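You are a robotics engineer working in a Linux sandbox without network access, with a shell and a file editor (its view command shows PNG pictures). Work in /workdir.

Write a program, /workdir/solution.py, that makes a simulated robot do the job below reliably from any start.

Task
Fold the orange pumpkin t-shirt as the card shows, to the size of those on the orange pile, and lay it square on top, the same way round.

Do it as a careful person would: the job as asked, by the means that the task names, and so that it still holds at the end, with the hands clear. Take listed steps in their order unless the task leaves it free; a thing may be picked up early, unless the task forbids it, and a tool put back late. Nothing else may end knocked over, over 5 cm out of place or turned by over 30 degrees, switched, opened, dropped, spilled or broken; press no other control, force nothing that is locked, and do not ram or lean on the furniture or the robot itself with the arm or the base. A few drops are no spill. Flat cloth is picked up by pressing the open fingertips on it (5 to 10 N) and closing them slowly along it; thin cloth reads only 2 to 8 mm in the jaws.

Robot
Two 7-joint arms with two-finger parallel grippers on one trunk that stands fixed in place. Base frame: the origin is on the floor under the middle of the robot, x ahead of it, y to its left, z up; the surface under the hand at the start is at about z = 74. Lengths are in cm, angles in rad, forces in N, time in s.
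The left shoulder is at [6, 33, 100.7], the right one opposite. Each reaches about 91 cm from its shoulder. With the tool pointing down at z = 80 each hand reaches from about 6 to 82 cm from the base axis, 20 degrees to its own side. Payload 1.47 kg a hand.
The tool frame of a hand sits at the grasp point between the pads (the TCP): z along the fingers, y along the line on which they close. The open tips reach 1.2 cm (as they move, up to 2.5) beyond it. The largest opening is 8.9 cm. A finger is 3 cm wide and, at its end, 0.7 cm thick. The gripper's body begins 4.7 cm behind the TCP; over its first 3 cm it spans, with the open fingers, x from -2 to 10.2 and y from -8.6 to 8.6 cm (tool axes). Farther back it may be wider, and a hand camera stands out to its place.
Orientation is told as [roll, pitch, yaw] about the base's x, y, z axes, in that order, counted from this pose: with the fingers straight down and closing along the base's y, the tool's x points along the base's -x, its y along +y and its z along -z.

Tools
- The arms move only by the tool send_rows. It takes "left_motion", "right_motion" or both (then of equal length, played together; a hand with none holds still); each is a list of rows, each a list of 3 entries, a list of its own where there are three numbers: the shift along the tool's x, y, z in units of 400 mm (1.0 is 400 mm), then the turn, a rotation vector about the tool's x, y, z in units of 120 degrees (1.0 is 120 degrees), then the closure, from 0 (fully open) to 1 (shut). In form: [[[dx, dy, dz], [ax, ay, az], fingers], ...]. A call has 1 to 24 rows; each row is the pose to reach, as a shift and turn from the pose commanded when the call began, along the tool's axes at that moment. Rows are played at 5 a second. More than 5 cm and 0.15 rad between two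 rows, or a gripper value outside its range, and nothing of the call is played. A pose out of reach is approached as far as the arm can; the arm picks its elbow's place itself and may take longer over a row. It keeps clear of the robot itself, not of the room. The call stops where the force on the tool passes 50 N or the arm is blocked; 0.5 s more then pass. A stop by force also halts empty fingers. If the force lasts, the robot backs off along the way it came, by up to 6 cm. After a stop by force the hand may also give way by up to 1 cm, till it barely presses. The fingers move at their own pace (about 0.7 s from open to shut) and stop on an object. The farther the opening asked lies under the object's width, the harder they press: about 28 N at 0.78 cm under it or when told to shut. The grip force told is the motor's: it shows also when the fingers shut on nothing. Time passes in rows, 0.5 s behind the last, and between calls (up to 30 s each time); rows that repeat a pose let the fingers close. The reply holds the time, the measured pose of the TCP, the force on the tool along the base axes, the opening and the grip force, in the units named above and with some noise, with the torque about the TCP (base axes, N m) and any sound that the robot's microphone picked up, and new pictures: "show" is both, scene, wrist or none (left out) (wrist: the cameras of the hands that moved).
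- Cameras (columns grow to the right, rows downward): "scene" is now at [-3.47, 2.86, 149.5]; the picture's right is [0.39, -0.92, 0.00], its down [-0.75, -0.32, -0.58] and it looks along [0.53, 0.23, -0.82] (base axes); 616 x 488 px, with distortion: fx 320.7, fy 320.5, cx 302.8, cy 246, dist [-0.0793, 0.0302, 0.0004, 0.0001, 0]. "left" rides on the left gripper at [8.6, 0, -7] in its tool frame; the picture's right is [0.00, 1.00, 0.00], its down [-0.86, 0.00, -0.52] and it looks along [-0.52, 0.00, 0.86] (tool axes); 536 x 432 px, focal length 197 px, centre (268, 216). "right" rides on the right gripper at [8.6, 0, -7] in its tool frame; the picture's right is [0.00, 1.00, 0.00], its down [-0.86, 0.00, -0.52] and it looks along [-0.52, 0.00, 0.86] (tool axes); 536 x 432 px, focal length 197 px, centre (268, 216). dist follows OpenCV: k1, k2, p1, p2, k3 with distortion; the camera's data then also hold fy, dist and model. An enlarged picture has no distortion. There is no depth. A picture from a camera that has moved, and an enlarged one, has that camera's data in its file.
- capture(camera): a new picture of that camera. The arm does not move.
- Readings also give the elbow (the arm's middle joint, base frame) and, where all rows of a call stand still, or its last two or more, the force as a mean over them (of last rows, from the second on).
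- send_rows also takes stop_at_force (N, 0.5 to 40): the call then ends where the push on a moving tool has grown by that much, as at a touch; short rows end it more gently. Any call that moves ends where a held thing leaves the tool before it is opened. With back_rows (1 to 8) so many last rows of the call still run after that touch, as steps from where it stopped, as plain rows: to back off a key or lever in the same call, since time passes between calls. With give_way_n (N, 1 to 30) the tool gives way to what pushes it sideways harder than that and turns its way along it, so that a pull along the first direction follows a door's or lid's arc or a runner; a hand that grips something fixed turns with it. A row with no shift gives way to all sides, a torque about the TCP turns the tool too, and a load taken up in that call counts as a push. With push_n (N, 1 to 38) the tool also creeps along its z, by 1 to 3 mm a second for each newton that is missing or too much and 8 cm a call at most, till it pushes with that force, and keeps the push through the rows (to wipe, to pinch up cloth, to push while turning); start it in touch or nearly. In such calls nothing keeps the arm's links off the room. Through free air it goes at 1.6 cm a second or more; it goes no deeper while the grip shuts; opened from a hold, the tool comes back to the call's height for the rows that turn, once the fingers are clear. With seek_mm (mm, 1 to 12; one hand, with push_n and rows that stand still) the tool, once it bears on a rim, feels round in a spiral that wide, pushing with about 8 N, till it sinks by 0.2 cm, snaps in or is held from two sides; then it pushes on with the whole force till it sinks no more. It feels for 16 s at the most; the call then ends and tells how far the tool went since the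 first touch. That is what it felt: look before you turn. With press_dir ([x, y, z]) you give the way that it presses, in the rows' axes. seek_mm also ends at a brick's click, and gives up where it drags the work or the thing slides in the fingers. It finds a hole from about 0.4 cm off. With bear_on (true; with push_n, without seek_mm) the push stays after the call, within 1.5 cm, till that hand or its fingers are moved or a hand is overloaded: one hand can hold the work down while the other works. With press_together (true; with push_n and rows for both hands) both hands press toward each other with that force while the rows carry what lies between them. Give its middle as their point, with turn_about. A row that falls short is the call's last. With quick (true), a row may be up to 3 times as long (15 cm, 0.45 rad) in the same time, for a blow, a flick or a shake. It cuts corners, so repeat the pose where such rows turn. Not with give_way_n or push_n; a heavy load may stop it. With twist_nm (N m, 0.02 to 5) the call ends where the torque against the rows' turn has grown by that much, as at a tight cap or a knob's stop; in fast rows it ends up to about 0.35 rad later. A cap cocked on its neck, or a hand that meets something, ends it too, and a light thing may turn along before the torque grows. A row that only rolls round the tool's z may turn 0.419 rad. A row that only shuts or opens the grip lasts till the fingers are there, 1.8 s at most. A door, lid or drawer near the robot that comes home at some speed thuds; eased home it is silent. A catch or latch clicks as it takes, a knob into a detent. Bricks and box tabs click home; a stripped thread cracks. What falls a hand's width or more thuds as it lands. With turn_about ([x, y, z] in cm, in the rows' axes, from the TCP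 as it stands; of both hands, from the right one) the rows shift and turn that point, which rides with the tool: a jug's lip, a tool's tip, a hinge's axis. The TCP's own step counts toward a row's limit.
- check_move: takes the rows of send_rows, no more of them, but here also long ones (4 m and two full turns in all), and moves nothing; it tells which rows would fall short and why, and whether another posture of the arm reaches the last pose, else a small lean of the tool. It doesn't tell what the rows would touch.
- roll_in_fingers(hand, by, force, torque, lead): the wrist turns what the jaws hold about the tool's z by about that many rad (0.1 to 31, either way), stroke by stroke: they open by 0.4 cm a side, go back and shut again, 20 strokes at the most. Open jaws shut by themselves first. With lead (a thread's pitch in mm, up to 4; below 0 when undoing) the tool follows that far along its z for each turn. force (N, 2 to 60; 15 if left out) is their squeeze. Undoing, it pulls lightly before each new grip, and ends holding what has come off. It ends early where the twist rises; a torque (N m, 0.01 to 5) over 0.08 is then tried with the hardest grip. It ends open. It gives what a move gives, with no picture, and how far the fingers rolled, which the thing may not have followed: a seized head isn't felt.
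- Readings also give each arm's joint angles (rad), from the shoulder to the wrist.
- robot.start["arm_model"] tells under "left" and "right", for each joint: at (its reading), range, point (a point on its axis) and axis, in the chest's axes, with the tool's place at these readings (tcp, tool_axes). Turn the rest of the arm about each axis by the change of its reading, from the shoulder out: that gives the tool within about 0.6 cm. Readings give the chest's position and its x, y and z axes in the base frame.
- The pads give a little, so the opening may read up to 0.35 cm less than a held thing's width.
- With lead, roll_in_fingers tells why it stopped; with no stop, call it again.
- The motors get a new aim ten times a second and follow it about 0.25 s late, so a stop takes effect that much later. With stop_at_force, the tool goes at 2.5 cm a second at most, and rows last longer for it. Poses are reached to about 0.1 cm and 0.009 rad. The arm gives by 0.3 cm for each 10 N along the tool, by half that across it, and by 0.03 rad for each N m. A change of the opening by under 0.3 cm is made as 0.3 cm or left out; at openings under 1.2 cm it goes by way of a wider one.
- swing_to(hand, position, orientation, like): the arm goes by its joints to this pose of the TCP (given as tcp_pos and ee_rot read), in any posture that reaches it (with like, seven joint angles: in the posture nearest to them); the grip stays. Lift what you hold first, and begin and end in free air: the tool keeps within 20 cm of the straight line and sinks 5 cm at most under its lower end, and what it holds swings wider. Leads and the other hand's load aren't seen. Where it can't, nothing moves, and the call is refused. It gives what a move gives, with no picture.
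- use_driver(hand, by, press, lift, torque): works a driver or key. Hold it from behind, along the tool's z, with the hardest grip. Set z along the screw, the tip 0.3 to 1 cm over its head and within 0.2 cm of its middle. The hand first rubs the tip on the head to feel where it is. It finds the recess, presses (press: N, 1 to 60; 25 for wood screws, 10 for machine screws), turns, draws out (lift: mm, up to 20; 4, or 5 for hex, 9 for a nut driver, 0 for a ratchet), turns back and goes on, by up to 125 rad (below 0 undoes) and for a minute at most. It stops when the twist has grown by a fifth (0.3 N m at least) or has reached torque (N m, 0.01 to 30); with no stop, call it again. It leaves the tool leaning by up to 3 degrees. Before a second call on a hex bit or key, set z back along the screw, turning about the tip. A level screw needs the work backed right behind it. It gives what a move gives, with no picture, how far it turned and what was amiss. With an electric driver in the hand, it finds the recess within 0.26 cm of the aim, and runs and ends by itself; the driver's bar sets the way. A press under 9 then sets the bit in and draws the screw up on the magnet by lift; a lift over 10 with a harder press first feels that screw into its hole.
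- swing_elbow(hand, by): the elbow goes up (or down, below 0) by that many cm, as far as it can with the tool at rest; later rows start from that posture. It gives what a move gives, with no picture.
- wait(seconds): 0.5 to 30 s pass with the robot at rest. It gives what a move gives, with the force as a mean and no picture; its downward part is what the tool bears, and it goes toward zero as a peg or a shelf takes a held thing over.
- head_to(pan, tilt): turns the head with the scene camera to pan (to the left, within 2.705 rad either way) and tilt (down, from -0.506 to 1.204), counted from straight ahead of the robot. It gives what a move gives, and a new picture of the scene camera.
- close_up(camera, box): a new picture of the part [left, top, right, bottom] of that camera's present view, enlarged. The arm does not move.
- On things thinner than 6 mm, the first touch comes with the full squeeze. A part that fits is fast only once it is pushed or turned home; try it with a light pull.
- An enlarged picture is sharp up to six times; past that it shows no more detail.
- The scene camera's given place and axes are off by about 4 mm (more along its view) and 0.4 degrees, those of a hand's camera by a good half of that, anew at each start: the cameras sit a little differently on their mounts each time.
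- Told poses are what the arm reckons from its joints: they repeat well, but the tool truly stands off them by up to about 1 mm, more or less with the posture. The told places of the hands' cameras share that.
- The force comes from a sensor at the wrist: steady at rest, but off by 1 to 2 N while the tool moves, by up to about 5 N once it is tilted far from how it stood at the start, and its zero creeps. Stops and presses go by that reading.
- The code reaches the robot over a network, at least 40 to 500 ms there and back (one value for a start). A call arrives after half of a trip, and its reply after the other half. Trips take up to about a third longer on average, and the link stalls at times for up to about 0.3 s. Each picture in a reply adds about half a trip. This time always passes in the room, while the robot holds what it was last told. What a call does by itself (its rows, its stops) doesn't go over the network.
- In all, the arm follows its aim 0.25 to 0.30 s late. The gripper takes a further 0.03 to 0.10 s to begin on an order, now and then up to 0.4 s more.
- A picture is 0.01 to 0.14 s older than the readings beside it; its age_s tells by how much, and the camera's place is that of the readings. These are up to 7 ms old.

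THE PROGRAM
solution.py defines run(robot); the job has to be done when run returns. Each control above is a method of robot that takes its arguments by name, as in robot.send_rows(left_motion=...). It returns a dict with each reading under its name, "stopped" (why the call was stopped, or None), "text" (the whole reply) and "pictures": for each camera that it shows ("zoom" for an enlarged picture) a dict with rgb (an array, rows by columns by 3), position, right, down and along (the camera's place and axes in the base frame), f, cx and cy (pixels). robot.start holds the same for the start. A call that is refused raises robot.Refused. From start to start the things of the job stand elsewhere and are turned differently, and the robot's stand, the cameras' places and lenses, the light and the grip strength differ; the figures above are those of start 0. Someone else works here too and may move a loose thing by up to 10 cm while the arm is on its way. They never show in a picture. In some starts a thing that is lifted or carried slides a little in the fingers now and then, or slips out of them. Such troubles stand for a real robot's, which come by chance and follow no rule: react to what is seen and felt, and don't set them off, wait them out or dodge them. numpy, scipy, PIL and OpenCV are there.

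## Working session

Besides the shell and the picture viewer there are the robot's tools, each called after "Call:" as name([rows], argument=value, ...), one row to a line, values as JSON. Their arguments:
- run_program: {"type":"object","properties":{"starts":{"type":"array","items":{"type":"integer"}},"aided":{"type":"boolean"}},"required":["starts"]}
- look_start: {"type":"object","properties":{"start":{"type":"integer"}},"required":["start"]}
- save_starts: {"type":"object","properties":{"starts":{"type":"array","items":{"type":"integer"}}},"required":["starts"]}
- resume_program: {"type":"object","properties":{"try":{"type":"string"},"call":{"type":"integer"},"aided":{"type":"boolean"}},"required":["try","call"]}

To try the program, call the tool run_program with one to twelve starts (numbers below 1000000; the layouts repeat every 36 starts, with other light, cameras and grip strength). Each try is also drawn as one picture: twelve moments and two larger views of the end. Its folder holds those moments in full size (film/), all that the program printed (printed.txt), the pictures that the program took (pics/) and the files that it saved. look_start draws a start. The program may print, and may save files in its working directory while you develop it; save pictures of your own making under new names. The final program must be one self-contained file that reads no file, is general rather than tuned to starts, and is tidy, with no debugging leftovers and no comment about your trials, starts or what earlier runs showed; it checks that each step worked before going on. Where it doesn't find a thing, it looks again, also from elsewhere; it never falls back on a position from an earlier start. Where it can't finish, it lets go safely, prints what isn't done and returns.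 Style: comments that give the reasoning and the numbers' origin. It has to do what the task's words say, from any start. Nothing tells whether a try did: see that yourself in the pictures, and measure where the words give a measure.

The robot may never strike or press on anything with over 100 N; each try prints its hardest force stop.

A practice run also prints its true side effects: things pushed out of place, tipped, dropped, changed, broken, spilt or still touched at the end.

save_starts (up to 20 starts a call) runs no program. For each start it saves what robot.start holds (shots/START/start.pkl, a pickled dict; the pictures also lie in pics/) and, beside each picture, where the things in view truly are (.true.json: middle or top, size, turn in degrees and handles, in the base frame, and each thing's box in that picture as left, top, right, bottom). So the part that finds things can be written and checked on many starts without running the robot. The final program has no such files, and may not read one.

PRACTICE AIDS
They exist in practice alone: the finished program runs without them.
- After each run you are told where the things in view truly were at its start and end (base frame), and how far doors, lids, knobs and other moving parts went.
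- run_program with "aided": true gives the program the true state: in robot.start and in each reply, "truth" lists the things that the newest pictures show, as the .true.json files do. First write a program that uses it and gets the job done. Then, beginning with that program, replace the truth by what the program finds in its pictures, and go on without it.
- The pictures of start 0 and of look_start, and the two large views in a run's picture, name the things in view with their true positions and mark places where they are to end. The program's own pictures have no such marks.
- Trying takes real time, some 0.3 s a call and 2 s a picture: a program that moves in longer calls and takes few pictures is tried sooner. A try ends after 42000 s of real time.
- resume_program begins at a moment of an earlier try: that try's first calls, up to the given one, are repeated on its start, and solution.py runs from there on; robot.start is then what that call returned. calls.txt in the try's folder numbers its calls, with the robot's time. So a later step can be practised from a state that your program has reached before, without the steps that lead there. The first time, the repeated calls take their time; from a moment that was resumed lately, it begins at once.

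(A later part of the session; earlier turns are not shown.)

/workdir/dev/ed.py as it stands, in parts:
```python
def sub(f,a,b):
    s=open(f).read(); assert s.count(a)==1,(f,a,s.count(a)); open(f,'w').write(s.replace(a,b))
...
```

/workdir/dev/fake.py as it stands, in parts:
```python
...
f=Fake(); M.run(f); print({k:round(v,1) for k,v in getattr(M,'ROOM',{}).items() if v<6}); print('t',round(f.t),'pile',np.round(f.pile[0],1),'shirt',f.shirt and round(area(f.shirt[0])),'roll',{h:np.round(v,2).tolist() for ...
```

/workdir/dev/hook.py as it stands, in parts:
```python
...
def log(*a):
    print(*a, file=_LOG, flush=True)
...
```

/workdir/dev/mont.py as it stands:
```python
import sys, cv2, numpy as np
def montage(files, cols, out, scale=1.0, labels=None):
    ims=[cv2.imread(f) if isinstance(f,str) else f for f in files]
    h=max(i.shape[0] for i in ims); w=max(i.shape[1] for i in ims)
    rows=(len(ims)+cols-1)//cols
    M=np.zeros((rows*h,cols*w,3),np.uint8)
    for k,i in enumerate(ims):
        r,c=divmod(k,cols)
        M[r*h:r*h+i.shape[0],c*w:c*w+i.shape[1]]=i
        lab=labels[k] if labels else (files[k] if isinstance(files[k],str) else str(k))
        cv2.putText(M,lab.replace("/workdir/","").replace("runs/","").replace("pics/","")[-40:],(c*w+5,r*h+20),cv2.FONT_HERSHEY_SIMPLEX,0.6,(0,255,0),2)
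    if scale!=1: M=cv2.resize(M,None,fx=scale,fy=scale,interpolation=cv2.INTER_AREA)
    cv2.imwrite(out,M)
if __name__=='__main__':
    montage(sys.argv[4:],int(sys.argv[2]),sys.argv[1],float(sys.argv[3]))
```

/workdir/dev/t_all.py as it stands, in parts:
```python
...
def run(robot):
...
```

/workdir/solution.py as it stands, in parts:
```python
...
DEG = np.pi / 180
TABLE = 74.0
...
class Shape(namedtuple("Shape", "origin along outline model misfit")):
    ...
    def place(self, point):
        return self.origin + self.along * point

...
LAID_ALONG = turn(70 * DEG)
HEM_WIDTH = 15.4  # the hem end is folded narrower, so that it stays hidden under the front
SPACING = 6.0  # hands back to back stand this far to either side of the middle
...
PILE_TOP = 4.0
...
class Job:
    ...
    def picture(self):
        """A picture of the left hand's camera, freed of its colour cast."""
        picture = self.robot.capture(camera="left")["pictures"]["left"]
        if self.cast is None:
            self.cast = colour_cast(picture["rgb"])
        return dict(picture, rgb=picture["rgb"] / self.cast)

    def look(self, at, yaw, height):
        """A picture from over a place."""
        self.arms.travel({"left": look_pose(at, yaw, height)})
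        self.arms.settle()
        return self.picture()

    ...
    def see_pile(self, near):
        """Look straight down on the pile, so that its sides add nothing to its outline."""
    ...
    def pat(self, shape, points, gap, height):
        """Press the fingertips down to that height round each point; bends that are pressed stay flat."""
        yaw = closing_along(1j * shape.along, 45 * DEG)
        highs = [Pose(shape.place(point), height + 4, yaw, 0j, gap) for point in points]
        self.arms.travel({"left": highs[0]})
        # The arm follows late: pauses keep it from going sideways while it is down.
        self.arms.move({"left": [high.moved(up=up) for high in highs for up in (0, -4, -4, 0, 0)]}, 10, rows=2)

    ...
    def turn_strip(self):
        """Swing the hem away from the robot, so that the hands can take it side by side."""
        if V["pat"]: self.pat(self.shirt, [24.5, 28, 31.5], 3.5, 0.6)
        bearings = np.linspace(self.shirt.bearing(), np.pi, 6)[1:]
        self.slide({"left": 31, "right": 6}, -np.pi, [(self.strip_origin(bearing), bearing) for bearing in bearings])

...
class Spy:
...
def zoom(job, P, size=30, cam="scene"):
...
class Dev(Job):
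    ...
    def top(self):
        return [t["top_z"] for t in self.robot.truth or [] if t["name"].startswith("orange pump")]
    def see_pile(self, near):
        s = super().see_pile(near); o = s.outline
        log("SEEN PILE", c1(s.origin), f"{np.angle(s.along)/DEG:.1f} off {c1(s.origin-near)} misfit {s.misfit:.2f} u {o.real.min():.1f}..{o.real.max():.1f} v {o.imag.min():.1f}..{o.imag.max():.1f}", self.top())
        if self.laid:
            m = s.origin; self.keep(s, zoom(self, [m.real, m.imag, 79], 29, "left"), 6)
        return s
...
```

```bash
cd /workdir && ls runs/035_start49 && cat dev/mk.sh dev/sum.sh && cat dev/hook.py dev/devjob.py dev/t_all.py
```

```text
calls.txt
film.png
k01.png
k02.png
k03.png
k04.png
k05.png
k06.png
k07.png
k08.png
k09.png
k10.png
log.txt
printed.txt
s.pkl
solution.py
#!/bin/bash
cd /workdir; cat src/*.py dev/hook.py dev/devjob.py dev/$1.py > solution.py; python3 -m py_compile solution.py
#!/bin/bash
# summary of runs
cd /workdir
for d in runs/$1_*; do echo "== $d"; grep -E "SEEN|TEXT|STOP|REFUSED|face up|NOTE|Error" $d/log.txt | grep -vE "^ +TEXT (hardest press[^|]*\| )?stops so far: [0-9]+, the hardest at [0-9]+ N$" | cut -c1-220; grep TRUTH $d/log.txt | tail -1 | cut -c1-260; cat $d/printed.txt; done

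# ---- dev hooks
import time as _time, traceback as _tb
_T0 = _time.time()
_LOG = open("log.txt", "w")
def log(*a):
    print(*a, file=_LOG, flush=True)
def c1(z):
    return f"({z.real:.1f},{z.imag:.1f})"
class Spy:
    def __init__(s, robot):
        s._r = robot; s.start = robot.start; s.Refused = robot.Refused; s.n = 0; s.told = None; s.truth = robot.start.get("truth")
    def __getattr__(s, name):
        def call(**kw):
            s.n += 1
            who = [f.name for f in _tb.extract_stack() if f.filename.endswith("solution.py") and f.name not in ("call", "send", "move", "run", "order", "next_step", "fold_and_lay", "follow", "travel")]
            try:
                r = getattr(s._r, name)(**kw)
            except s.Refused as e:
                log(s.n, name, who, "REFUSED", e); raise
            line = f"{s.n} {name} {'/'.join(who)} t={r.get('clock')} w={_time.time()-_T0:.0f}"
            if r.get("stopped"): line += " STOP " + r["stopped"]
            if "left_tcp_pos" in r:
                for h in HANDS:
                    if name == "send_rows" and h + "_motion" not in kw: continue
                    line += f"\n     {h[0]} {np.round(r[h+'_tcp_pos'],1).tolist()} F{r[h+'_force']} g{r[h+'_finger_gap']} q{np.round(r[h+'_joint angles'],2).tolist()}"
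                extra = [l for l in r["text"].split("\n") if l and not l.startswith(("left_", "right_", "left joints", "right joints", "chest", "head", "clock", "truth"))]
                if extra: line += "\n     TEXT " + " | ".join(extra)[:400]
            if r.get("truth") and r.get("pictures"):
                s.truth = r["truth"]
                t = [[x.get(k) for k in ("centre", "top_z", "own_corners", "neck")] if x["name"].startswith("orange pump") else [x["centre"], x["yaw"]] for x in r["truth"] if "t-shirt" in x["name"]]
                if t != s.told: line += f"\n     TRUTH {t}"
                s.told = t
            log(line)
            return r
        return call
def zoom(job, P, size=30, cam="scene"):
    P = np.array(P, float)
    if cam == "scene":
        if not hasattr(job, "scene"): job.scene = job.robot.start.get("pictures", {}).get("scene") or job.robot.capture(camera="scene")["pictures"]["scene"]
        c = job.scene; W, H = 616, 488
    else:
        p, R = job.arms.pose[cam].frame(); W, H = 536, 432
        c = dict(position=p + R @ [8.6, 0, -7], right=R @ [0, 1, 0], down=R @ [-.856, 0, -.517], along=R @ [-.517, 0, .856], f=197.2, cx=268, cy=216)
    d = P - c["position"]; z = d @ c["along"]
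    u = c["cx"] + c["f"] * (d @ c["right"]) / z; v = c["cy"] + c["f"] * (d @ c["down"]) / z
    r = c["f"] * size / 2 / z
    try:
        return job.robot.close_up(camera=cam, box=[int(max(0, u - r * W / H)), int(max(0, v - r)), int(min(W, u + r * W / H)), int(min(H, v + r))])['pictures']['zoom']
    except job.robot.Refused:
        pass
def which(robot):
    """the start number, from the first pose"""
    p = robot.start.get("left_tcp_pos", [0, 0, 0])
    return min(STARTS, key=lambda s: np.linalg.norm(np.subtract(STARTS[s], p)))
STARTS = {0: [39.71, 41.65, 104.35], 1: [42.02, 45.41, 105.11], 2: [33.86, 52.75, 105.34], 3: [39.23, 49.15, 108.24], 4: [39.94, 50.02, 106.93], 5: [40.54, 43.21, 104.3], 6: [39.68, 50.33, 105.16], 7: [44.37, 46.22, 104.1], 8: [36.61, 53.19, 107.75], 9: [39.0, 51.06, 106.58], 10: [36.74, 44.43, 98.96], 11: [36.85, 49.43, 99.84], 12: [40.77, 49.33, 108.21], 13: [34.53, 45.08, 101.79], 14: [40.38, 48.27, 108.21], 15: [34.98, 44.78, 101.9], 16: [38.48, 51.23, 106.82], 17: [45.34, 48.78, 103.5], 18: [39.11, 51.38, 108.17], 19: [42.99, 47.45, 106.89]}
class Dev(Job):
    def see_shirt(self, middle, along):
        super().see_shirt(middle, along)
        s = self.shirt; o = s.outline; m = s.place(s.model.mean())
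        log("SEEN", c1(s.origin), f"{np.angle(s.along)/DEG:.1f} off {c1((m-middle)/along)} misfit {s.misfit:.2f} area {area(o):.0f}/{area(s.model):.0f} up {self.face_up} u {o.real.min():.1f}..{o.real.max():.1f} v {o.imag.min():.1f}..{o.imag.max():.1f}", self.top())
        self.keep(s, zoom(self, [m.real, m.imag, 74], 28 if s.model is PACKET else 52, "left"), 1.5 if s.model is PACKET else .8)
    def smooth_stack(self):
        try: super().smooth_stack()
        finally:
            mid = self.pile.origin; ps = []
            for d in (-4j, 4j):
                self.look(mid + d, 0, 36); ps.append(zoom(self, [mid.real, mid.imag, 80], 27, "left"))
            import pickle; pickle.dump((mid, ps), open("s.pkl", "wb"))
    def let_go(self, away):
        w = V["watch"] and any(f.name == "fold_side" for f in _tb.extract_stack())
        if not w: return super().let_go(away)
        move = self.arms.move
        def watched(*a, **k):
            self.near(); move(*a, **k)
        self.arms.move = watched
        try: super().let_go(away)
        finally: del self.arms.move
        self.near()
    def near(self):
        self.nn = getattr(self, "nn", 0) + 1
        cv2.imwrite(f"n{self.nn:02d}.png", np.asarray(self.picture()["rgb"])[150:330, 128:408, ::-1])
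    def top(self):
        return [t["top_z"] for t in self.robot.truth or [] if t["name"].startswith("orange pump")]
    def see_pile(self, near):
        s = super().see_pile(near); o = s.outline
        log("SEEN PILE", c1(s.origin), f"{np.angle(s.along)/DEG:.1f} off {c1(s.origin-near)} misfit {s.misfit:.2f} u {o.real.min():.1f}..{o.real.max():.1f} v {o.imag.min():.1f}..{o.imag.max():.1f}", self.top())
        if self.laid:
            m = s.origin; self.keep(s, zoom(self, [m.real, m.imag, 79], 29, "left"), 6)
        return s
    def keep(self, s, p, h):
        if p is None: return
        mid, k = (0j, 16) if s.model is PACKET else (20 + 0j, 8)
        g = (mid.real + (184 - np.arange(368))[:, None] / k) + 1j * ((200 - np.arange(400)) / k)
        W = s.place(g)
        rays = np.dstack([W.real, W.imag, np.full(W.shape, TABLE + h)]) - p['position']; d = rays @ p['along']
        im = cv2.remap(np.asarray(p['rgb']), (p['cx'] - .5 + p['f'] * (rays @ p['right']) / d).astype(np.float32), (p['cy'] - .5 + p['f'] * (rays @ p['down']) / d).astype(np.float32), cv2.INTER_CUBIC)[:, :, ::-1].copy()
        for q in s.model[::3]: cv2.circle(im, (int(200 - q.imag * k), int(184 - (q - mid).real * k)), 1, (255, 0, 0), -1)
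        self.kept = getattr(self, "kept", 0) + 1
        cv2.imwrite(f"k{self.kept:02d}.png", im)
_strays = View.strays
def _s(self, o):
    r = _strays(self, o); log(f"strays {r:.2f}"); return r
View.strays = _s
ROOM = {}
_room = room_between
def room_between(p):
    r = _room(p); k = "/".join(f.name for f in _tb.extract_stack(limit=12) if f.name in ("flip", "fold_side", "draw_near", "turn_strip", "fold_hem", "fetch_pile", "turn_onto_pile", "push_pile", "survey", "look", "travel"))
    ROOM[k] = min(ROOM.get(k, 99), float(r)); return r
V = dict(pat=True, watch=False)
VARIANTS = {s: dict(pat=False) for s in (47, 49, 51)}
_run = run
def run(robot):
    import os
    global Job
    V.update(VARIANTS.get(int(os.getcwd().split("start")[-1]), {})); log("NOTE", V)
    Job = Dev
    try: _run(Spy(robot))
    except Exception: log(_tb.format_exc()); raise
    log("NOTE room", {k: round(v, 1) for k, v in ROOM.items() if v < 6})
```

```bash
cd /workdir && cat dev/fake.py; ls dev
```

```text
# a crude stand-in for the robot: perfect kinematics, pictures drawn from a scripted list of cloth states
import sys, types
src=open(sys.argv[1]).read()
M=types.ModuleType('m'); import os; os.makedirs('/tmp/fk/start7',exist_ok=True); os.chdir('/tmp/fk/start7'); exec(compile(src,'solution.py','exec'),M.__dict__)
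globals().update({k:v for k,v in M.__dict__.items() if not k.startswith('__')})
import traceback
EDGE,LIM,HOME,FAULT=float(sys.argv[2]),float(sys.argv[3]),complex(sys.argv[4]),sys.argv[5:]
class Fake:
    class Refused(Exception): pass
    def __init__(s):
        s.p={'left':Pose(40+42j,29,np.pi).frame(),'right':Pose(39+4j,31,np.pi).frame()}; s.gap={'left':8.9,'right':8.9}; s.f={h:0 for h in HANDS}
        s.yaw={h:np.pi for h in HANDS}
        s.shirt=(SPREAD,complex(EDGE+3,LIM+40),1+0j,True); s.pile=(HOME,turn(.1)); s.start=s.read(); s.t=0; s.count={}; s.lost=False; s.roll={h:[0,0] for h in HANDS}; s.lean={}
    def read(s):
        r={'stopped':None,'text':'','clock':getattr(s,'t',0)}
        for h in HANDS:
            p,R=s.p[h]; r[h+'_tcp_pos']=np.array(p); r[h+'_ee_rot']=Rotation.from_matrix(R@TOOL_DOWN).as_euler('xyz'); r[h+'_force']=[0,0,s.f[h]]
            s.yaw[h]+=np.angle(complex(*R[:2,0])/turn(s.yaw[h]))
            q7=SIDE[h]*(s.yaw[h]-np.angle(outward(h,complex(*(p-24.7*R[:,2])[:2]))))
            if hasattr(s,'roll'): s.roll[h]=[min(s.roll[h][0],q7),max(s.roll[h][1],q7)]
            r[h+'_finger_gap']=s.gap[h] if s.gap[h]>.3 else 0 if s.lost and h=='right' else .3; r[h+'_joint angles']=[0,0,0,2,0,1,q7]
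        return r
    def wait(s,seconds): s.t+=seconds; return s.read()
    def swing_to(s,hand,position,orientation,like): s.p[hand]=(np.array(position),Rotation.from_euler('xyz',orientation).as_matrix()@TOOL_DOWN); return s.read()
    def send_rows(s,push_n=0,**kw):
        who=[f.name for f in traceback.extract_stack()]; stop=None
        step=[w for w in who if w in('flip','fold_side','draw_near','turn_strip','fold_hem','fetch_pile','turn_onto_pile','push_pile')]; step=step[0] if step else ''
        for h in HANDS:
            rows=kw.get(h+'_motion')
            if not rows: continue
            assert len(rows)<=24
            p,R=s.p[h]; lp,lR=p,R
            for d,a,g in rows:
                q,Q=p+R@np.array(d)*40,R@Rotation.from_rotvec(np.array(a)*120*DEG).as_matrix()
                assert np.linalg.norm(q-lp)<=5 and Rotation.from_matrix(lR.T@Q).magnitude()<=.15,(who,np.linalg.norm(q-lp))
                lp,lR=q,Q
            s.p[h]=(q,Q); s.gap[h]=8.9*(1-g); s.f[h]=push_n; n=len(rows)
            if 'pinch' in who and push_n: s.lean[step+h[0]]=round(np.arccos(-Q[2,2]-1e-9)/DEG)
        s.t+=n/5+.7
        for f in list(FAULT):
            a,b,c=f.split(':')
            if a==step and b in who:
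                FAULT.remove(f)
                if c=='lost': s.lost=True; stop='lost'
                if c=='miss': s.lost=True
                if c=='stop': stop='force'
                if c=='refuse': raise s.Refused('no')
                if c=='shirt': s.shirt=(s.shirt[0],s.shirt[1]+3+4j,*s.shirt[2:])
                if c=='pile': s.pile=(s.pile[0]+3-3j,s.pile[1])
                if c=='gone': s.shirt=None
        m=s.shirt and s.shirt[0]
        if 'see_shirt' in who or 'see_pile' in who: s.lost=False
        elif 'lay' in who and s.shirt:
            o,a=s.shirt[1:3]
            if step=='flip': s.shirt=(SPREAD,complex(EDGE+15,LIM+7.5),LAID_ALONG,False)
            if step=='fold_side' and not stop: s.shirt=(ONE_SIDE_IN if m is SPREAD else STRIP,o,a,False)
            if step=='fold_hem' and m is STRIP: s.shirt=(PACKET,o+a*25,a,False)
            if step=='turn_onto_pile': s.shirt=None
        elif push_n and 'press' not in who:
            if step=='draw_near': s.shirt=(m,complex(EDGE+11.5,LIM+8),turn(84*DEG),False)
            if step=='turn_strip': s.shirt=(m,complex(EDGE+36,LIM+11.5),turn(181*DEG),False)
            if step=='fetch_pile': s.pile=(complex(*s.p['left'][0][:2]),1+0j)
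        if step=='push_pile' and 'travel' not in who and n>6:
            p,R=s.p['left']; t=p+1.24*R[:,2]; d=unit(complex(*R[:2,2])); s.pile=(complex(*t[:2])+(10.35-.7j)*d,d/1j)
        r=s.read(); r['stopped']=stop; return r
    def capture(s,camera):
        p,R=s.p['left']; c=dict(position=p+R@[8.6,0,-7],right=R@[0,1,0],down=R@[-.856,0,-.517],along=R@[-.517,0,.856],f=197.2,cx=268,cy=216)
        v,u=np.mgrid[:432,:536]; d=((u+.5-268)/197.2)[...,None]*c['right']+((v+.5-216)/197.2)[...,None]*c['down']+c['along']
        def at(h): k=(74+h-c['position'][2])/np.minimum(d[...,2],-1e-3); return c['position'][0]+k*d[...,0]+1j*(c['position'][1]+k*d[...,1])
        def inside(poly,W):
            g=np.zeros((800,800),np.uint8); cv2.fillPoly(g,[np.round(xy(poly)*8+400).astype(np.int32)],1)
            return g[np.clip(W.imag*8+400.5,0,799).astype(int),np.clip(W.real*8+400.5,0,799).astype(int)]>0
        W=at(0); im=np.where((W.real>EDGE)[...,None],[220,215,205],[50,45,40]).astype(np.uint8)
        im[(abs(W.real-EDGE-15)<5)&(abs(W.imag-LIM+2.4)<2.4)]=[100,50,150]
        if s.shirt:
            m,o,a,up=s.shirt; Z=(at(.6)-o)/a; im[inside(m,Z)]=[210,110,50]
            if up: im[(abs(Z.real-26)<1)&(abs(Z.imag)<4)]=[60,50,45]
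        Z=(at(4)-s.pile[0])/s.pile[1]; im[inside(PACKET,Z)]=[210,110,50]; im[(abs(Z.real+3.5)<1)&(abs(Z.imag)<4)]=[60,50,45]
        return {'pictures':{camera:dict(c,rgb=im)}}
    def close_up(s,camera,box): return {'pictures':{'zoom':s.capture('left')['pictures']['left']}}
f=Fake(); M.run(f); print({k:round(v,1) for k,v in getattr(M,'ROOM',{}).items() if v<6}); print('t',round(f.t),'pile',np.round(f.pile[0],1),'shirt',f.shirt and round(area(f.shirt[0])),'roll',{h:np.round(v,2).tolist() for h,v in f.roll.items()},f.lean,'unused',FAULT)
clear.py
devjob.py
e1.py
e2.py
e3.py
e4.py
ed.py
fake.py
geo.py
hook.py
last.sh
lib.py
mk.sh
mont.py
off.py
plans.py
stereo.py
sum.sh
t_all.py
t_flip.py
t_fold.py
t_res.py
t_survey.py
top.py
up.py
```

```bash
cd /workdir && for s in 47 48 49 50 51 52; do echo == $s; grep -A3 -E "^[0-9]+ send_rows fold_hem/(pinch |lift|lay)" runs/035_start$s/log.txt | grep -E "^ +[lr] |^[0-9]+ send" | grep -v -E "let_go" | sed -E 's/ q\[.*//; s/ w=.*//' | tr -s ' ' | tr '\n' ' ' | cut -c1-700; echo; grep "SEEN (" runs/035_start$s/log.txt | tail -2 | cut -c1-170; done
```

```text
== 47
99 send_rows fold_hem/pinch t=207.0  l [63.4, 13.4, 76.8] F[-0.8, -0.7, 9.5] g0.52  r [63.4, 1.3, 76.9] F[1.0, -0.6, 6.3] g0.33 100 send_rows fold_hem/lift t=210.8  l [51.4, 13.6, 92.5] F[-0.1, -0.3, -0.1] g0.48  r [51.4, 1.3, 92.4] F[0.1, -0.5, 0.0] g0.29 101 send_rows fold_hem/lay t=213.7  l [35.4, 13.7, 79.4] F[0.4, -0.6, 0.3] g0.48  r [35.3, 1.4, 79.3] F[-0.2, -0.2, 0.6] g0.29 

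SEEN (67.0,7.3) 179.6 off (-1.2,-0.6) misfit 1.05 area 562/651 up False u 1.4..37.1 v -8.2..8.1 [77.0]
SEEN (40.5,7.4) -179.5 off (0.8,0.2) misfit 0.35 area 306/310 up False u -9.9..9.4 v -8.4..8.4 [77.2]
== 48
105 send_rows fold_hem/pinch t=234.1  l [62.9, 17.8, 76.9] F[1.9, -0.9, 7.4] g0.32  r [62.7, 6.0, 76.8] F[1.7, 0.6, 6.4] g0.32 106 send_rows fold_hem/lift t=238.2  l [50.9, 17.9, 92.4] F[-0.1, -0.7, -0.2] g0.32  r [50.7, 5.8, 92.4] F[0.2, 0.4, 0.0] g0.32 107 send_rows fold_hem/lay t=241.2  l [34.7, 17.7, 79.4] F[0.2, -0.8, -0.1] g0.32  r [34.6, 5.5, 79.2] F[0.0, 0.7, 0.3] g0.32 

SEEN (66.5,11.9) -179.5 off (-1.1,-0.0) misfit 1.14 area 555/651 up False u 1.4..37.0 v -8.3..8.2 [76.4]
SEEN (39.7,12.1) -179.1 off (1.0,-0.3) misfit 0.34 area 304/310 up False u -10.0..9.4 v -8.3..8.3 [77.7]
== 49
100 send_rows fold_hem/pinch t=227.3  l [68.1, 7.7, 76.8] F[1.4, 0.1, 6.8] g0.41  r [67.4, -4.4, 76.9] F[1.2, 0.3, 7.4] g0.48 101 send_rows fold_hem/lift t=232.1  l [56.1, 7.9, 92.3] F[0.0, -0.1, 0.0] g0.41  r [55.4, -4.4, 92.3] F[0.2, 0.8, -0.4] g0.32 102 send_rows fold_hem/lay t=235.3  l [40.0, 7.8, 79.2] F[-0.2, -0.1, 0.0] g0.41  r [39.3, -4.4, 79.3] F[-0.5, 0.6, -0.4] g0.32 

SEEN (71.6,1.7) 179.9 off (-1.0,-0.0) misfit 1.18 area 562/651 up False u 1.6..36.8 v -8.5..8.5 [76.8]
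SEEN (45.3,2.0) -178.8 off (0.6,-0.3) misfit 0.36 area 296/310 up False u -9.9..9.2 v -8.4..8.3 [77.6]
== 50
105 send_rows fold_hem/pinch t=217.0  l [63.1, 7.2, 76.9] F[2.0, 0.5, 7.6] g0.36  r [62.6, -4.7, 76.9] F[2.2, 0.2, 7.1] g0.32 106 send_rows fold_hem/lift t=220.8  l [51.0, 7.4, 92.4] F[0.2, 0.8, -0.4] g0.36  r [50.6, -4.6, 92.4] F[0.1, 0.2, 0.0] g0.32 107 send_rows fold_hem/lay t=223.7  l [35.0, 7.6, 79.3] F[0.1, 0.5, 0.1] g0.36  r [34.4, -4.4, 79.4] F[-0.2, 0.4, 0.4] g0.32 

SEEN (66.5,1.1) 179.3 off (-1.1,0.1) misfit 1.13 area 560/651 up False u 1.5..37.0 v -8.4..8.2 [76.8]
SEEN (39.9,1.9) 179.2 off (0.9,-0.3) misfit 0.34 area 302/310 up False u -9.8..9.0 v -8.6..8.6 [77.9]
== 51
100 send_rows fold_hem/pinch t=193.5  l [62.5, 7.0, 76.8] F[1.2, -0.2, 6.8] g0.41  r [62.7, -5.1, 76.9] F[1.7, 0.5, 5.6] g0.27 101 send_rows fold_hem/lift t=197.2  l [50.4, 7.1, 92.5] F[-0.2, -0.5, -0.2] g0.41  r [50.7, -5.1, 92.4] F[0.2, 0.2, 0.2] g0.27 102 send_rows fold_hem/lay t=200.1  l [34.4, 7.2, 79.3] F[0.0, -0.5, 0.6] g0.41  r [34.6, -4.9, 79.3] F[0.1, 0.4, 0.4] g0.27 

SEEN (66.4,1.0) 179.7 off (-1.2,0.2) misfit 1.08 area 562/651 up False u 1.3..37.0 v -8.3..8.3 [77.7]
SEEN (40.2,1.2) 180.0 off (0.4,-0.0) misfit 0.43 area 288/310 up False u -9.8..9.0 v -8.6..8.4 [78.0]
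== 52
105 send_rows fold_hem/pinch t=229.5  l [62.9, 7.3, 76.8] F[1.5, 0.0, 6.1] g0.41  r [63.2, -4.6, 76.9] F[0.5, -0.9, 8.5] g0.44 106 send_rows fold_hem/lift t=233.4  l [50.9, 7.4, 92.4] F[0.2, -0.2, 0.4] g0.37  r [51.0, -4.6, 92.4] F[0.3, -0.1, -0.3] g0.37 107 send_rows fold_hem/lay t=236.7  l [34.9, 7.6, 79.3] F[0.2, 0.0, 0.2] g0.37  r [35.0, -4.6, 79.3] F[-0.4, 0.1, 0.3] g0.37 

SEEN (66.3,1.3) 179.6 off (-1.3,-0.1) misfit 0.95 area 574/651 up False u 1.3..37.2 v -8.4..8.4 [76.5]
SEEN (40.5,1.8) 179.7 off (0.1,-0.2) misfit 0.30 area 301/310 up False u -9.9..9.2 v -8.6..8.4 [77.7]
```

```bash
cd /workdir && python3 dev/mont.py /tmp/a.png 4 1 runs/035_start{48,49,50,52}/k05.png runs/035_start{48,49,50,52}/k06.png runs/035_start{48,49,50,52}/k07.png
```

```text
(no output)
```

View /tmp/a.png

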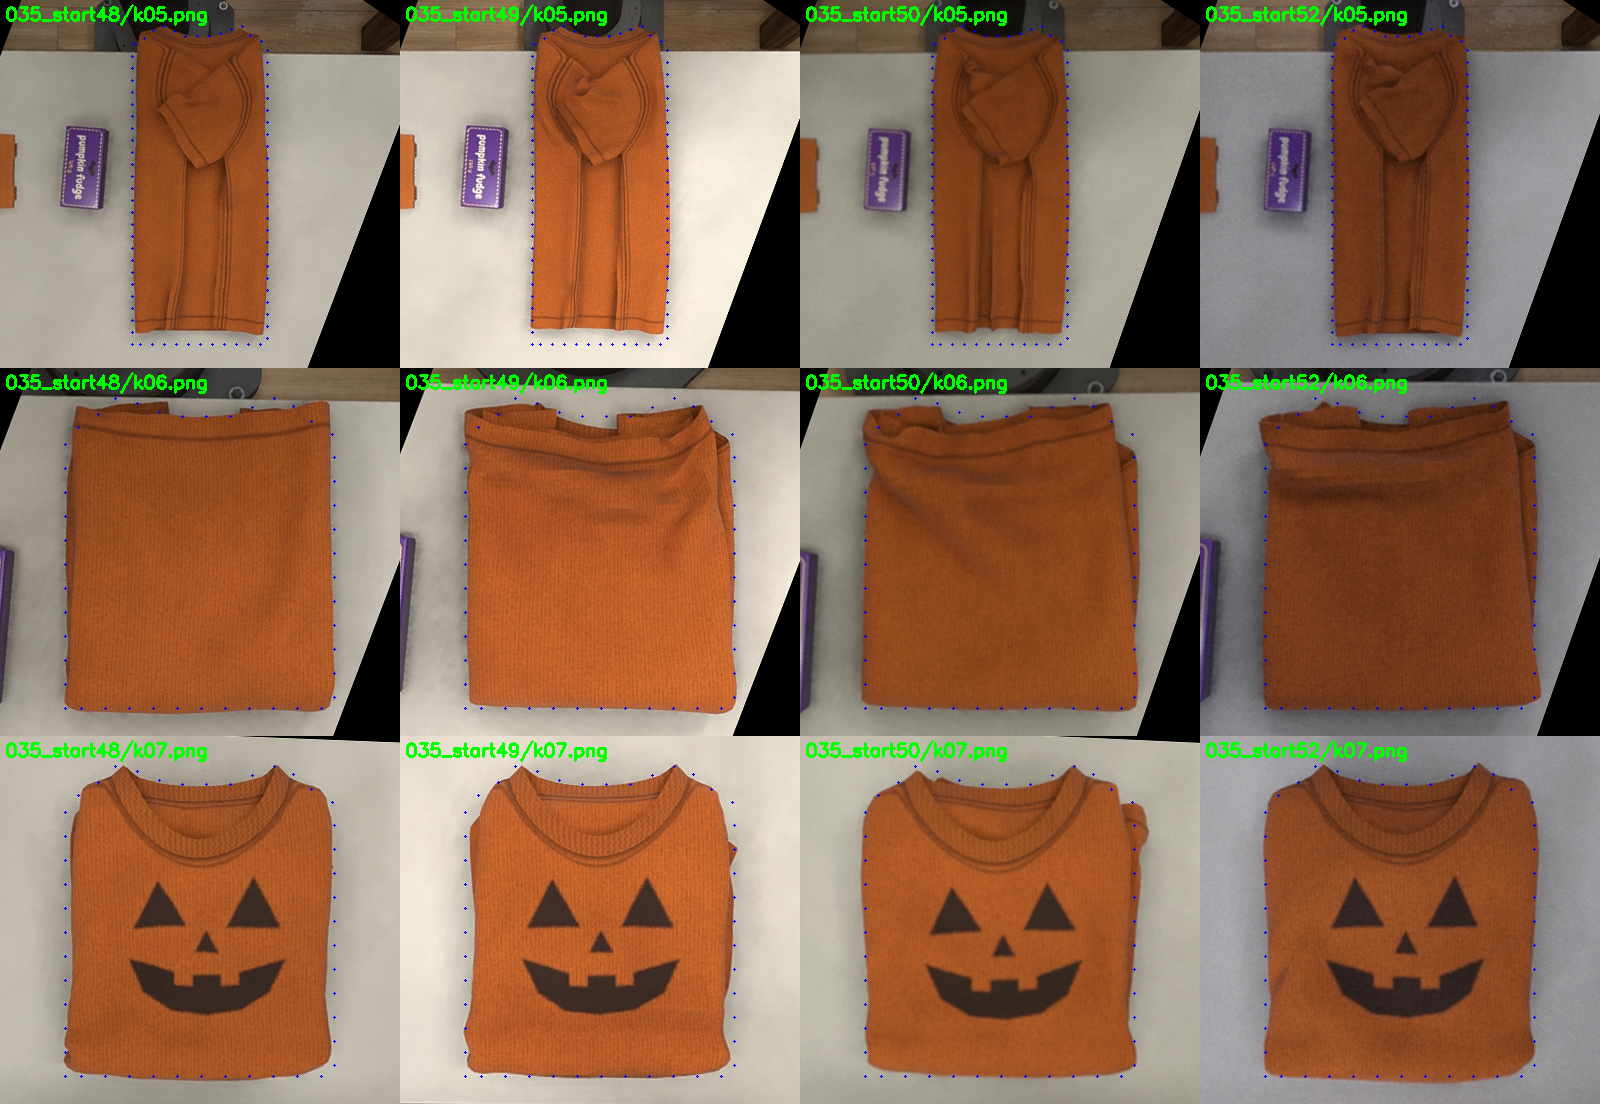

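```bash
cd /workdir && ls -d runs/03[1-5]*; python3 - <<'E'
import glob,re,subprocess
fs=[]
for d in sorted(glob.glob('runs/03[2-4]*')):
    n=0;pk=None;last=None
    for l in open(d+'/log.txt'):
        if l.startswith('SEEN (') :
            n+=1
            if '/31' in l or '/30' in l or '/32' in l: pk=n
    if pk: fs.append((f'{d}/k{pk:02d}.png',f'{d}/k{pk+1:02d}.png'))
import os
fs=[f for f in fs if all(map(os.path.exists,f))]
print(len(fs))
fs=fs[-14:]
out=[]
for i in range(0,len(fs),7):
    g=fs[i:i+7]; g+= [g[-1]]*(7-len(g)); out+=[a for a,b in g]+[b for a,b in g]
subprocess.run(['python3','dev/mont.py','/tmp/a.png','7','0.57']+out)
E
```

```text
runs/031_start37
runs/031_start46
runs/032_start37
runs/032_start41
runs/032_start53
runs/032_start55
runs/033_start36
runs/033_start38
runs/033_start39
runs/033_start40
runs/033_start42
runs/033_start43
runs/033_start44
runs/033_start45
runs/034_start43
runs/035_start47
runs/035_start48
runs/035_start49
runs/035_start50
runs/035_start51
runs/035_start52
11
```

View /tmp/a.png

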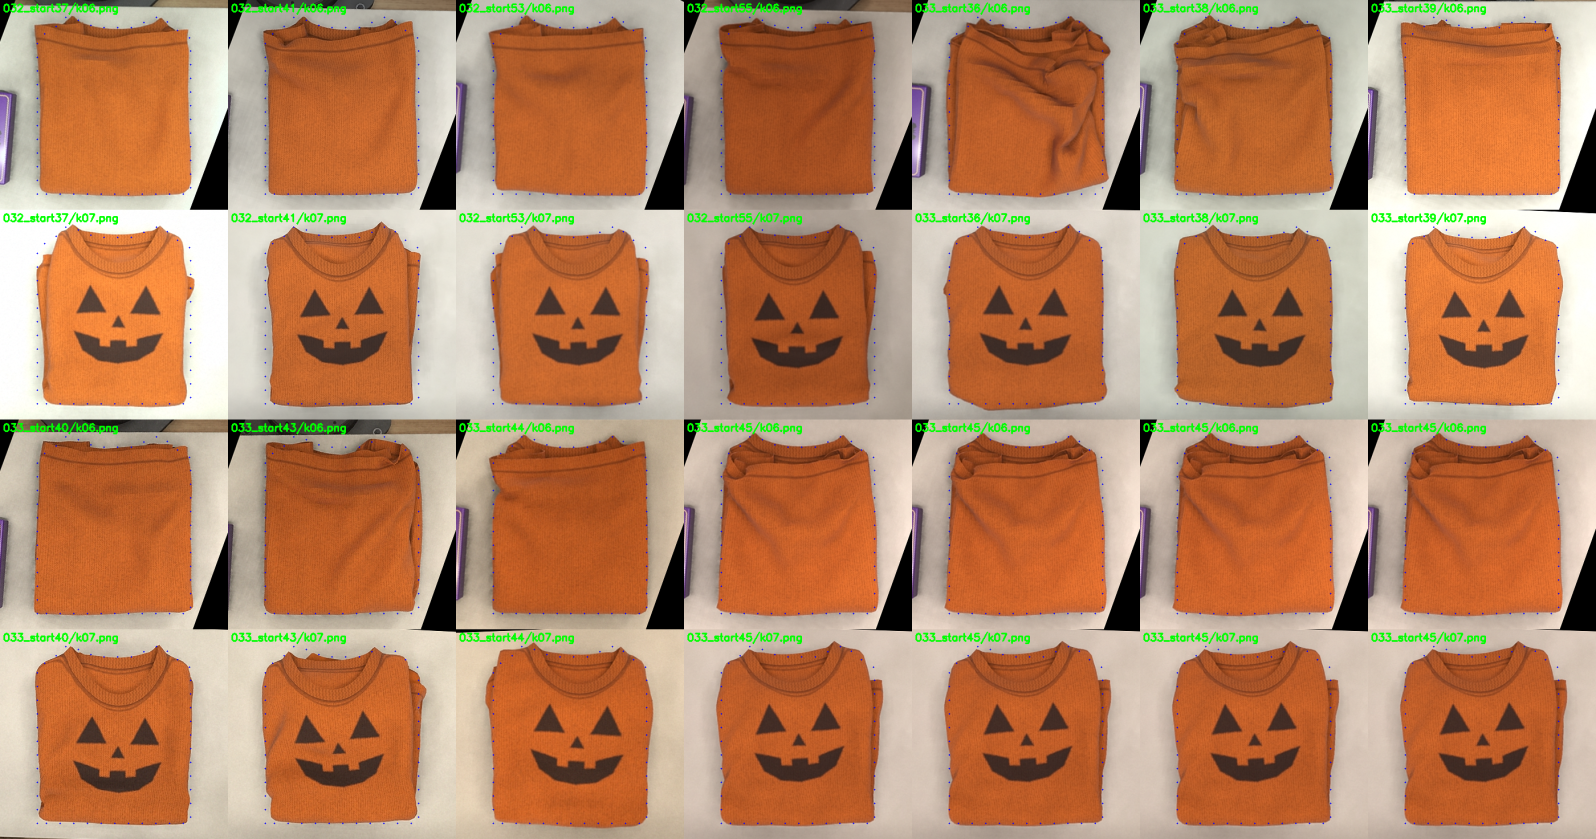

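```bash
cd /workdir && cat dev/ed.py && cat dev/stereo.py && python3 - <<'E'
import sys; sys.path.insert(0,'dev')
from ed import *
sub(D,'''        if V["pat"]: self.pat(self.shirt, [24.5, 28, 31.5], 3.5, 0.6)\n''','')
sub(D,'HEM_WIDTH = 15.4','HEM_WIDTH = 14.6')
E
cat > dev/t_hem.py <<'E'
V = dict(watch=False)
class Dev2(Dev):
    def snap(self, name, h=1.0):
        s = self.shirt
        g = (28 + (184 - np.arange(368))[:, None] / 12) + 1j * ((200 - np.arange(400)) / 12)
        p = self.picture(); W = s.place(g)
        rays = np.dstack([W.real, W.imag, np.full(W.shape, TABLE + h)]) - p['position']; d = np.maximum(rays @ p['along'], 1e-3)
        im = cv2.remap(np.asarray(p['rgb'], np.float32), (p['cx'] - .5 + p['f'] * (rays @ p['right']) / d).astype(np.float32), (p['cy'] - .5 + p['f'] * (rays @ p['down']) / d).astype(np.float32), cv2.INTER_CUBIC)[:, :, ::-1].copy()
        for v in (-8, 0, 8):
            for u in range(14, 43): cv2.circle(im, (int(200 - v * 12), int(184 - (u - 28) * 12)), 1, (255, 0, 0), -1)
        cv2.imwrite(name + ".png", np.clip(im, 0, 255).astype(np.uint8))
        import pickle; pickle.dump((tuple(s), {k: (v.astype(np.uint8) if k == "rgb" else v) for k, v in dict(p, rgb=np.clip(p["rgb"], 0, 255)).items()}), open(name + ".pkl", "wb"))
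    def inhem(self): return any(f.name == "fold_hem" for f in _tb.extract_stack())
    def lift(self, *a, **k):
        super().lift(*a, **k)
        if self.inhem(): self.snap("h1")
    def see_shirt(self, middle, along):
        if self.inhem():
            self.look(middle, 70 * DEG, 46); self.snap("h2")
        super().see_shirt(middle, along)
    def stereo(self, name):
        mid = self.pile.origin; ps = []
        for d in (-4j, 4j):
            self.look(mid + d, 0, 36); ps.append(zoom(self, [mid.real, mid.imag, 80], 27, "left"))
        import pickle; pickle.dump((mid, ps), open(name + ".pkl", "wb"))
        log("NOTE", name, self.top())
    def smooth_stack(self):
        try: Job.smooth_stack(self)
        finally: self.stereo("s")
        p = self.pile
        self.pat(p, [u + v for u in (3.5, 0, -3.5, -7) for v in (1.7j, -1.7j)], 8, PILE_TOP + 0.3)
        self.stereo("t")
        q = p._replace(along=p.along * 1j)
        self.pat(q, [(u + v) / 1j for u in (-6, -4.2) for v in (6j, 3j, 0, -3j, -6j)], 3.6, PILE_TOP + 0.3)
        self.stereo("u")
        self.pile = self.see_pile(p.origin)
_run = run
def run(robot):
    global Job
    base = Job
    job = Dev2
    _run.__globals__["Job"] = job
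    Dev2.base = base
    try: _run(Spy(robot))
    except Exception: log(_tb.format_exc()); raise
E
sed -i 's/try: Job.smooth_stack(self)/try: self.base.smooth_stack(self)/' dev/t_hem.py
dev/mk.sh t_hem && python3 dev/fake.py solution.py 29 -10 42+76j
```

```text
def sub(f,a,b):
    s=open(f).read(); assert s.count(a)==1,(f,a,s.count(a)); open(f,'w').write(s.replace(a,b))
def between(f,a,b,new):
    s=open(f).read(); i=s.index(a); j=s.index(b,i) if b else len(s); open(f,'w').write(s[:i]+new+s[j:])
A,B,C,D,E=('/workdir/src/'+n+'.py' for n in ('a_head','b_arms','c_eyes','d_job','e_run'))
import sys,pickle,numpy as np,cv2
def hmap(f):
    mid,ps=pickle.load(open(f,'rb')); k=14; n=24*k
    X=mid.real+12-np.arange(n)[:,None]/k+np.zeros((n,n)); Y=mid.imag+12-np.arange(n)/k+np.zeros((n,n))
    def warp(p,h,im):
        r=np.dstack([X,Y,np.zeros((n,n))+h])-p['position']; d=r@p['along']
        return cv2.remap(im,(p['cx']-.5+p['f']*(r@p['right'])/d).astype(np.float32),(p['cy']-.5+p['f']*(r@p['down'])/d).astype(np.float32),cv2.INTER_LINEAR)
    gs=[]
    for p in ps:
        g=np.log(np.asarray(p['rgb'],np.float32)[...,:2].sum(2)+5); gs.append(np.clip(cv2.GaussianBlur(g,(0,0),.7)-cv2.GaussianBlur(g,(0,0),3),-.03,.03))
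    hs=np.arange(77.5,83,.05); S=[]; B=lambda a:cv2.GaussianBlur(a,(0,0),8)
    for h in hs:
        a,b=(warp(p,h,g) for p,g in zip(ps,gs)); S.append(B(a*b)/np.sqrt(B(a*a)*B(b*b)+1e-14))
    H=hs[np.argmax(S,0)]; rgb=warp(ps[0],80.5,np.asarray(ps[0]['rgb'])); m=rgb[...,2]<.55*rgb[...,0]
    im=cv2.addWeighted(cv2.applyColorMap(np.clip((H-78)/4.2*255,0,255).astype(np.uint8),cv2.COLORMAP_JET),.7,rgb[...,::-1].copy(),.3,0); im[~m]=255
    for r in range(40,n-20,32):
        for c in range(56,n-40,44): cv2.putText(im,'%.1f'%(H[r,c]-78),(c-12,r+4),0,.42,(0,0,0),1)
    print(f,np.percentile(H[cv2.erode(m.astype(np.uint8),np.ones((15,15)))>0]-78,[10,50,90,98]).round(1))
    return np.vstack([im,rgb[...,::-1]])
cv2.imwrite('/tmp/a.png',np.hstack([hmap(f) for f in sys.argv[1:]]))
The stack measures 16.0 x 18.4 cm; its edges are within -0.4 cm of the pile's.
{'flip/travel': 4.4, 'flip': 3.6, 'turn_strip/look/travel': 4.7, 'fold_hem/travel': 3.7, 'fold_hem': 3.7, 'fold_hem/look/travel': 3.7, 'turn_onto_pile/travel': 3.7, 'turn_onto_pile': 3.6}
t 375 pile (42+76j) shirt None roll {'left': [-1.56, 2.88], 'right': [-2.55, 2.64]} {'flipl': 0, 'flipr': 0, 'fold_sidel': 0, 'fold_sider': 0, 'fold_heml': 4, 'fold_hemr': 4, 'turn_onto_pilel': 13, 'turn_onto_piler': 13} unused []
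```

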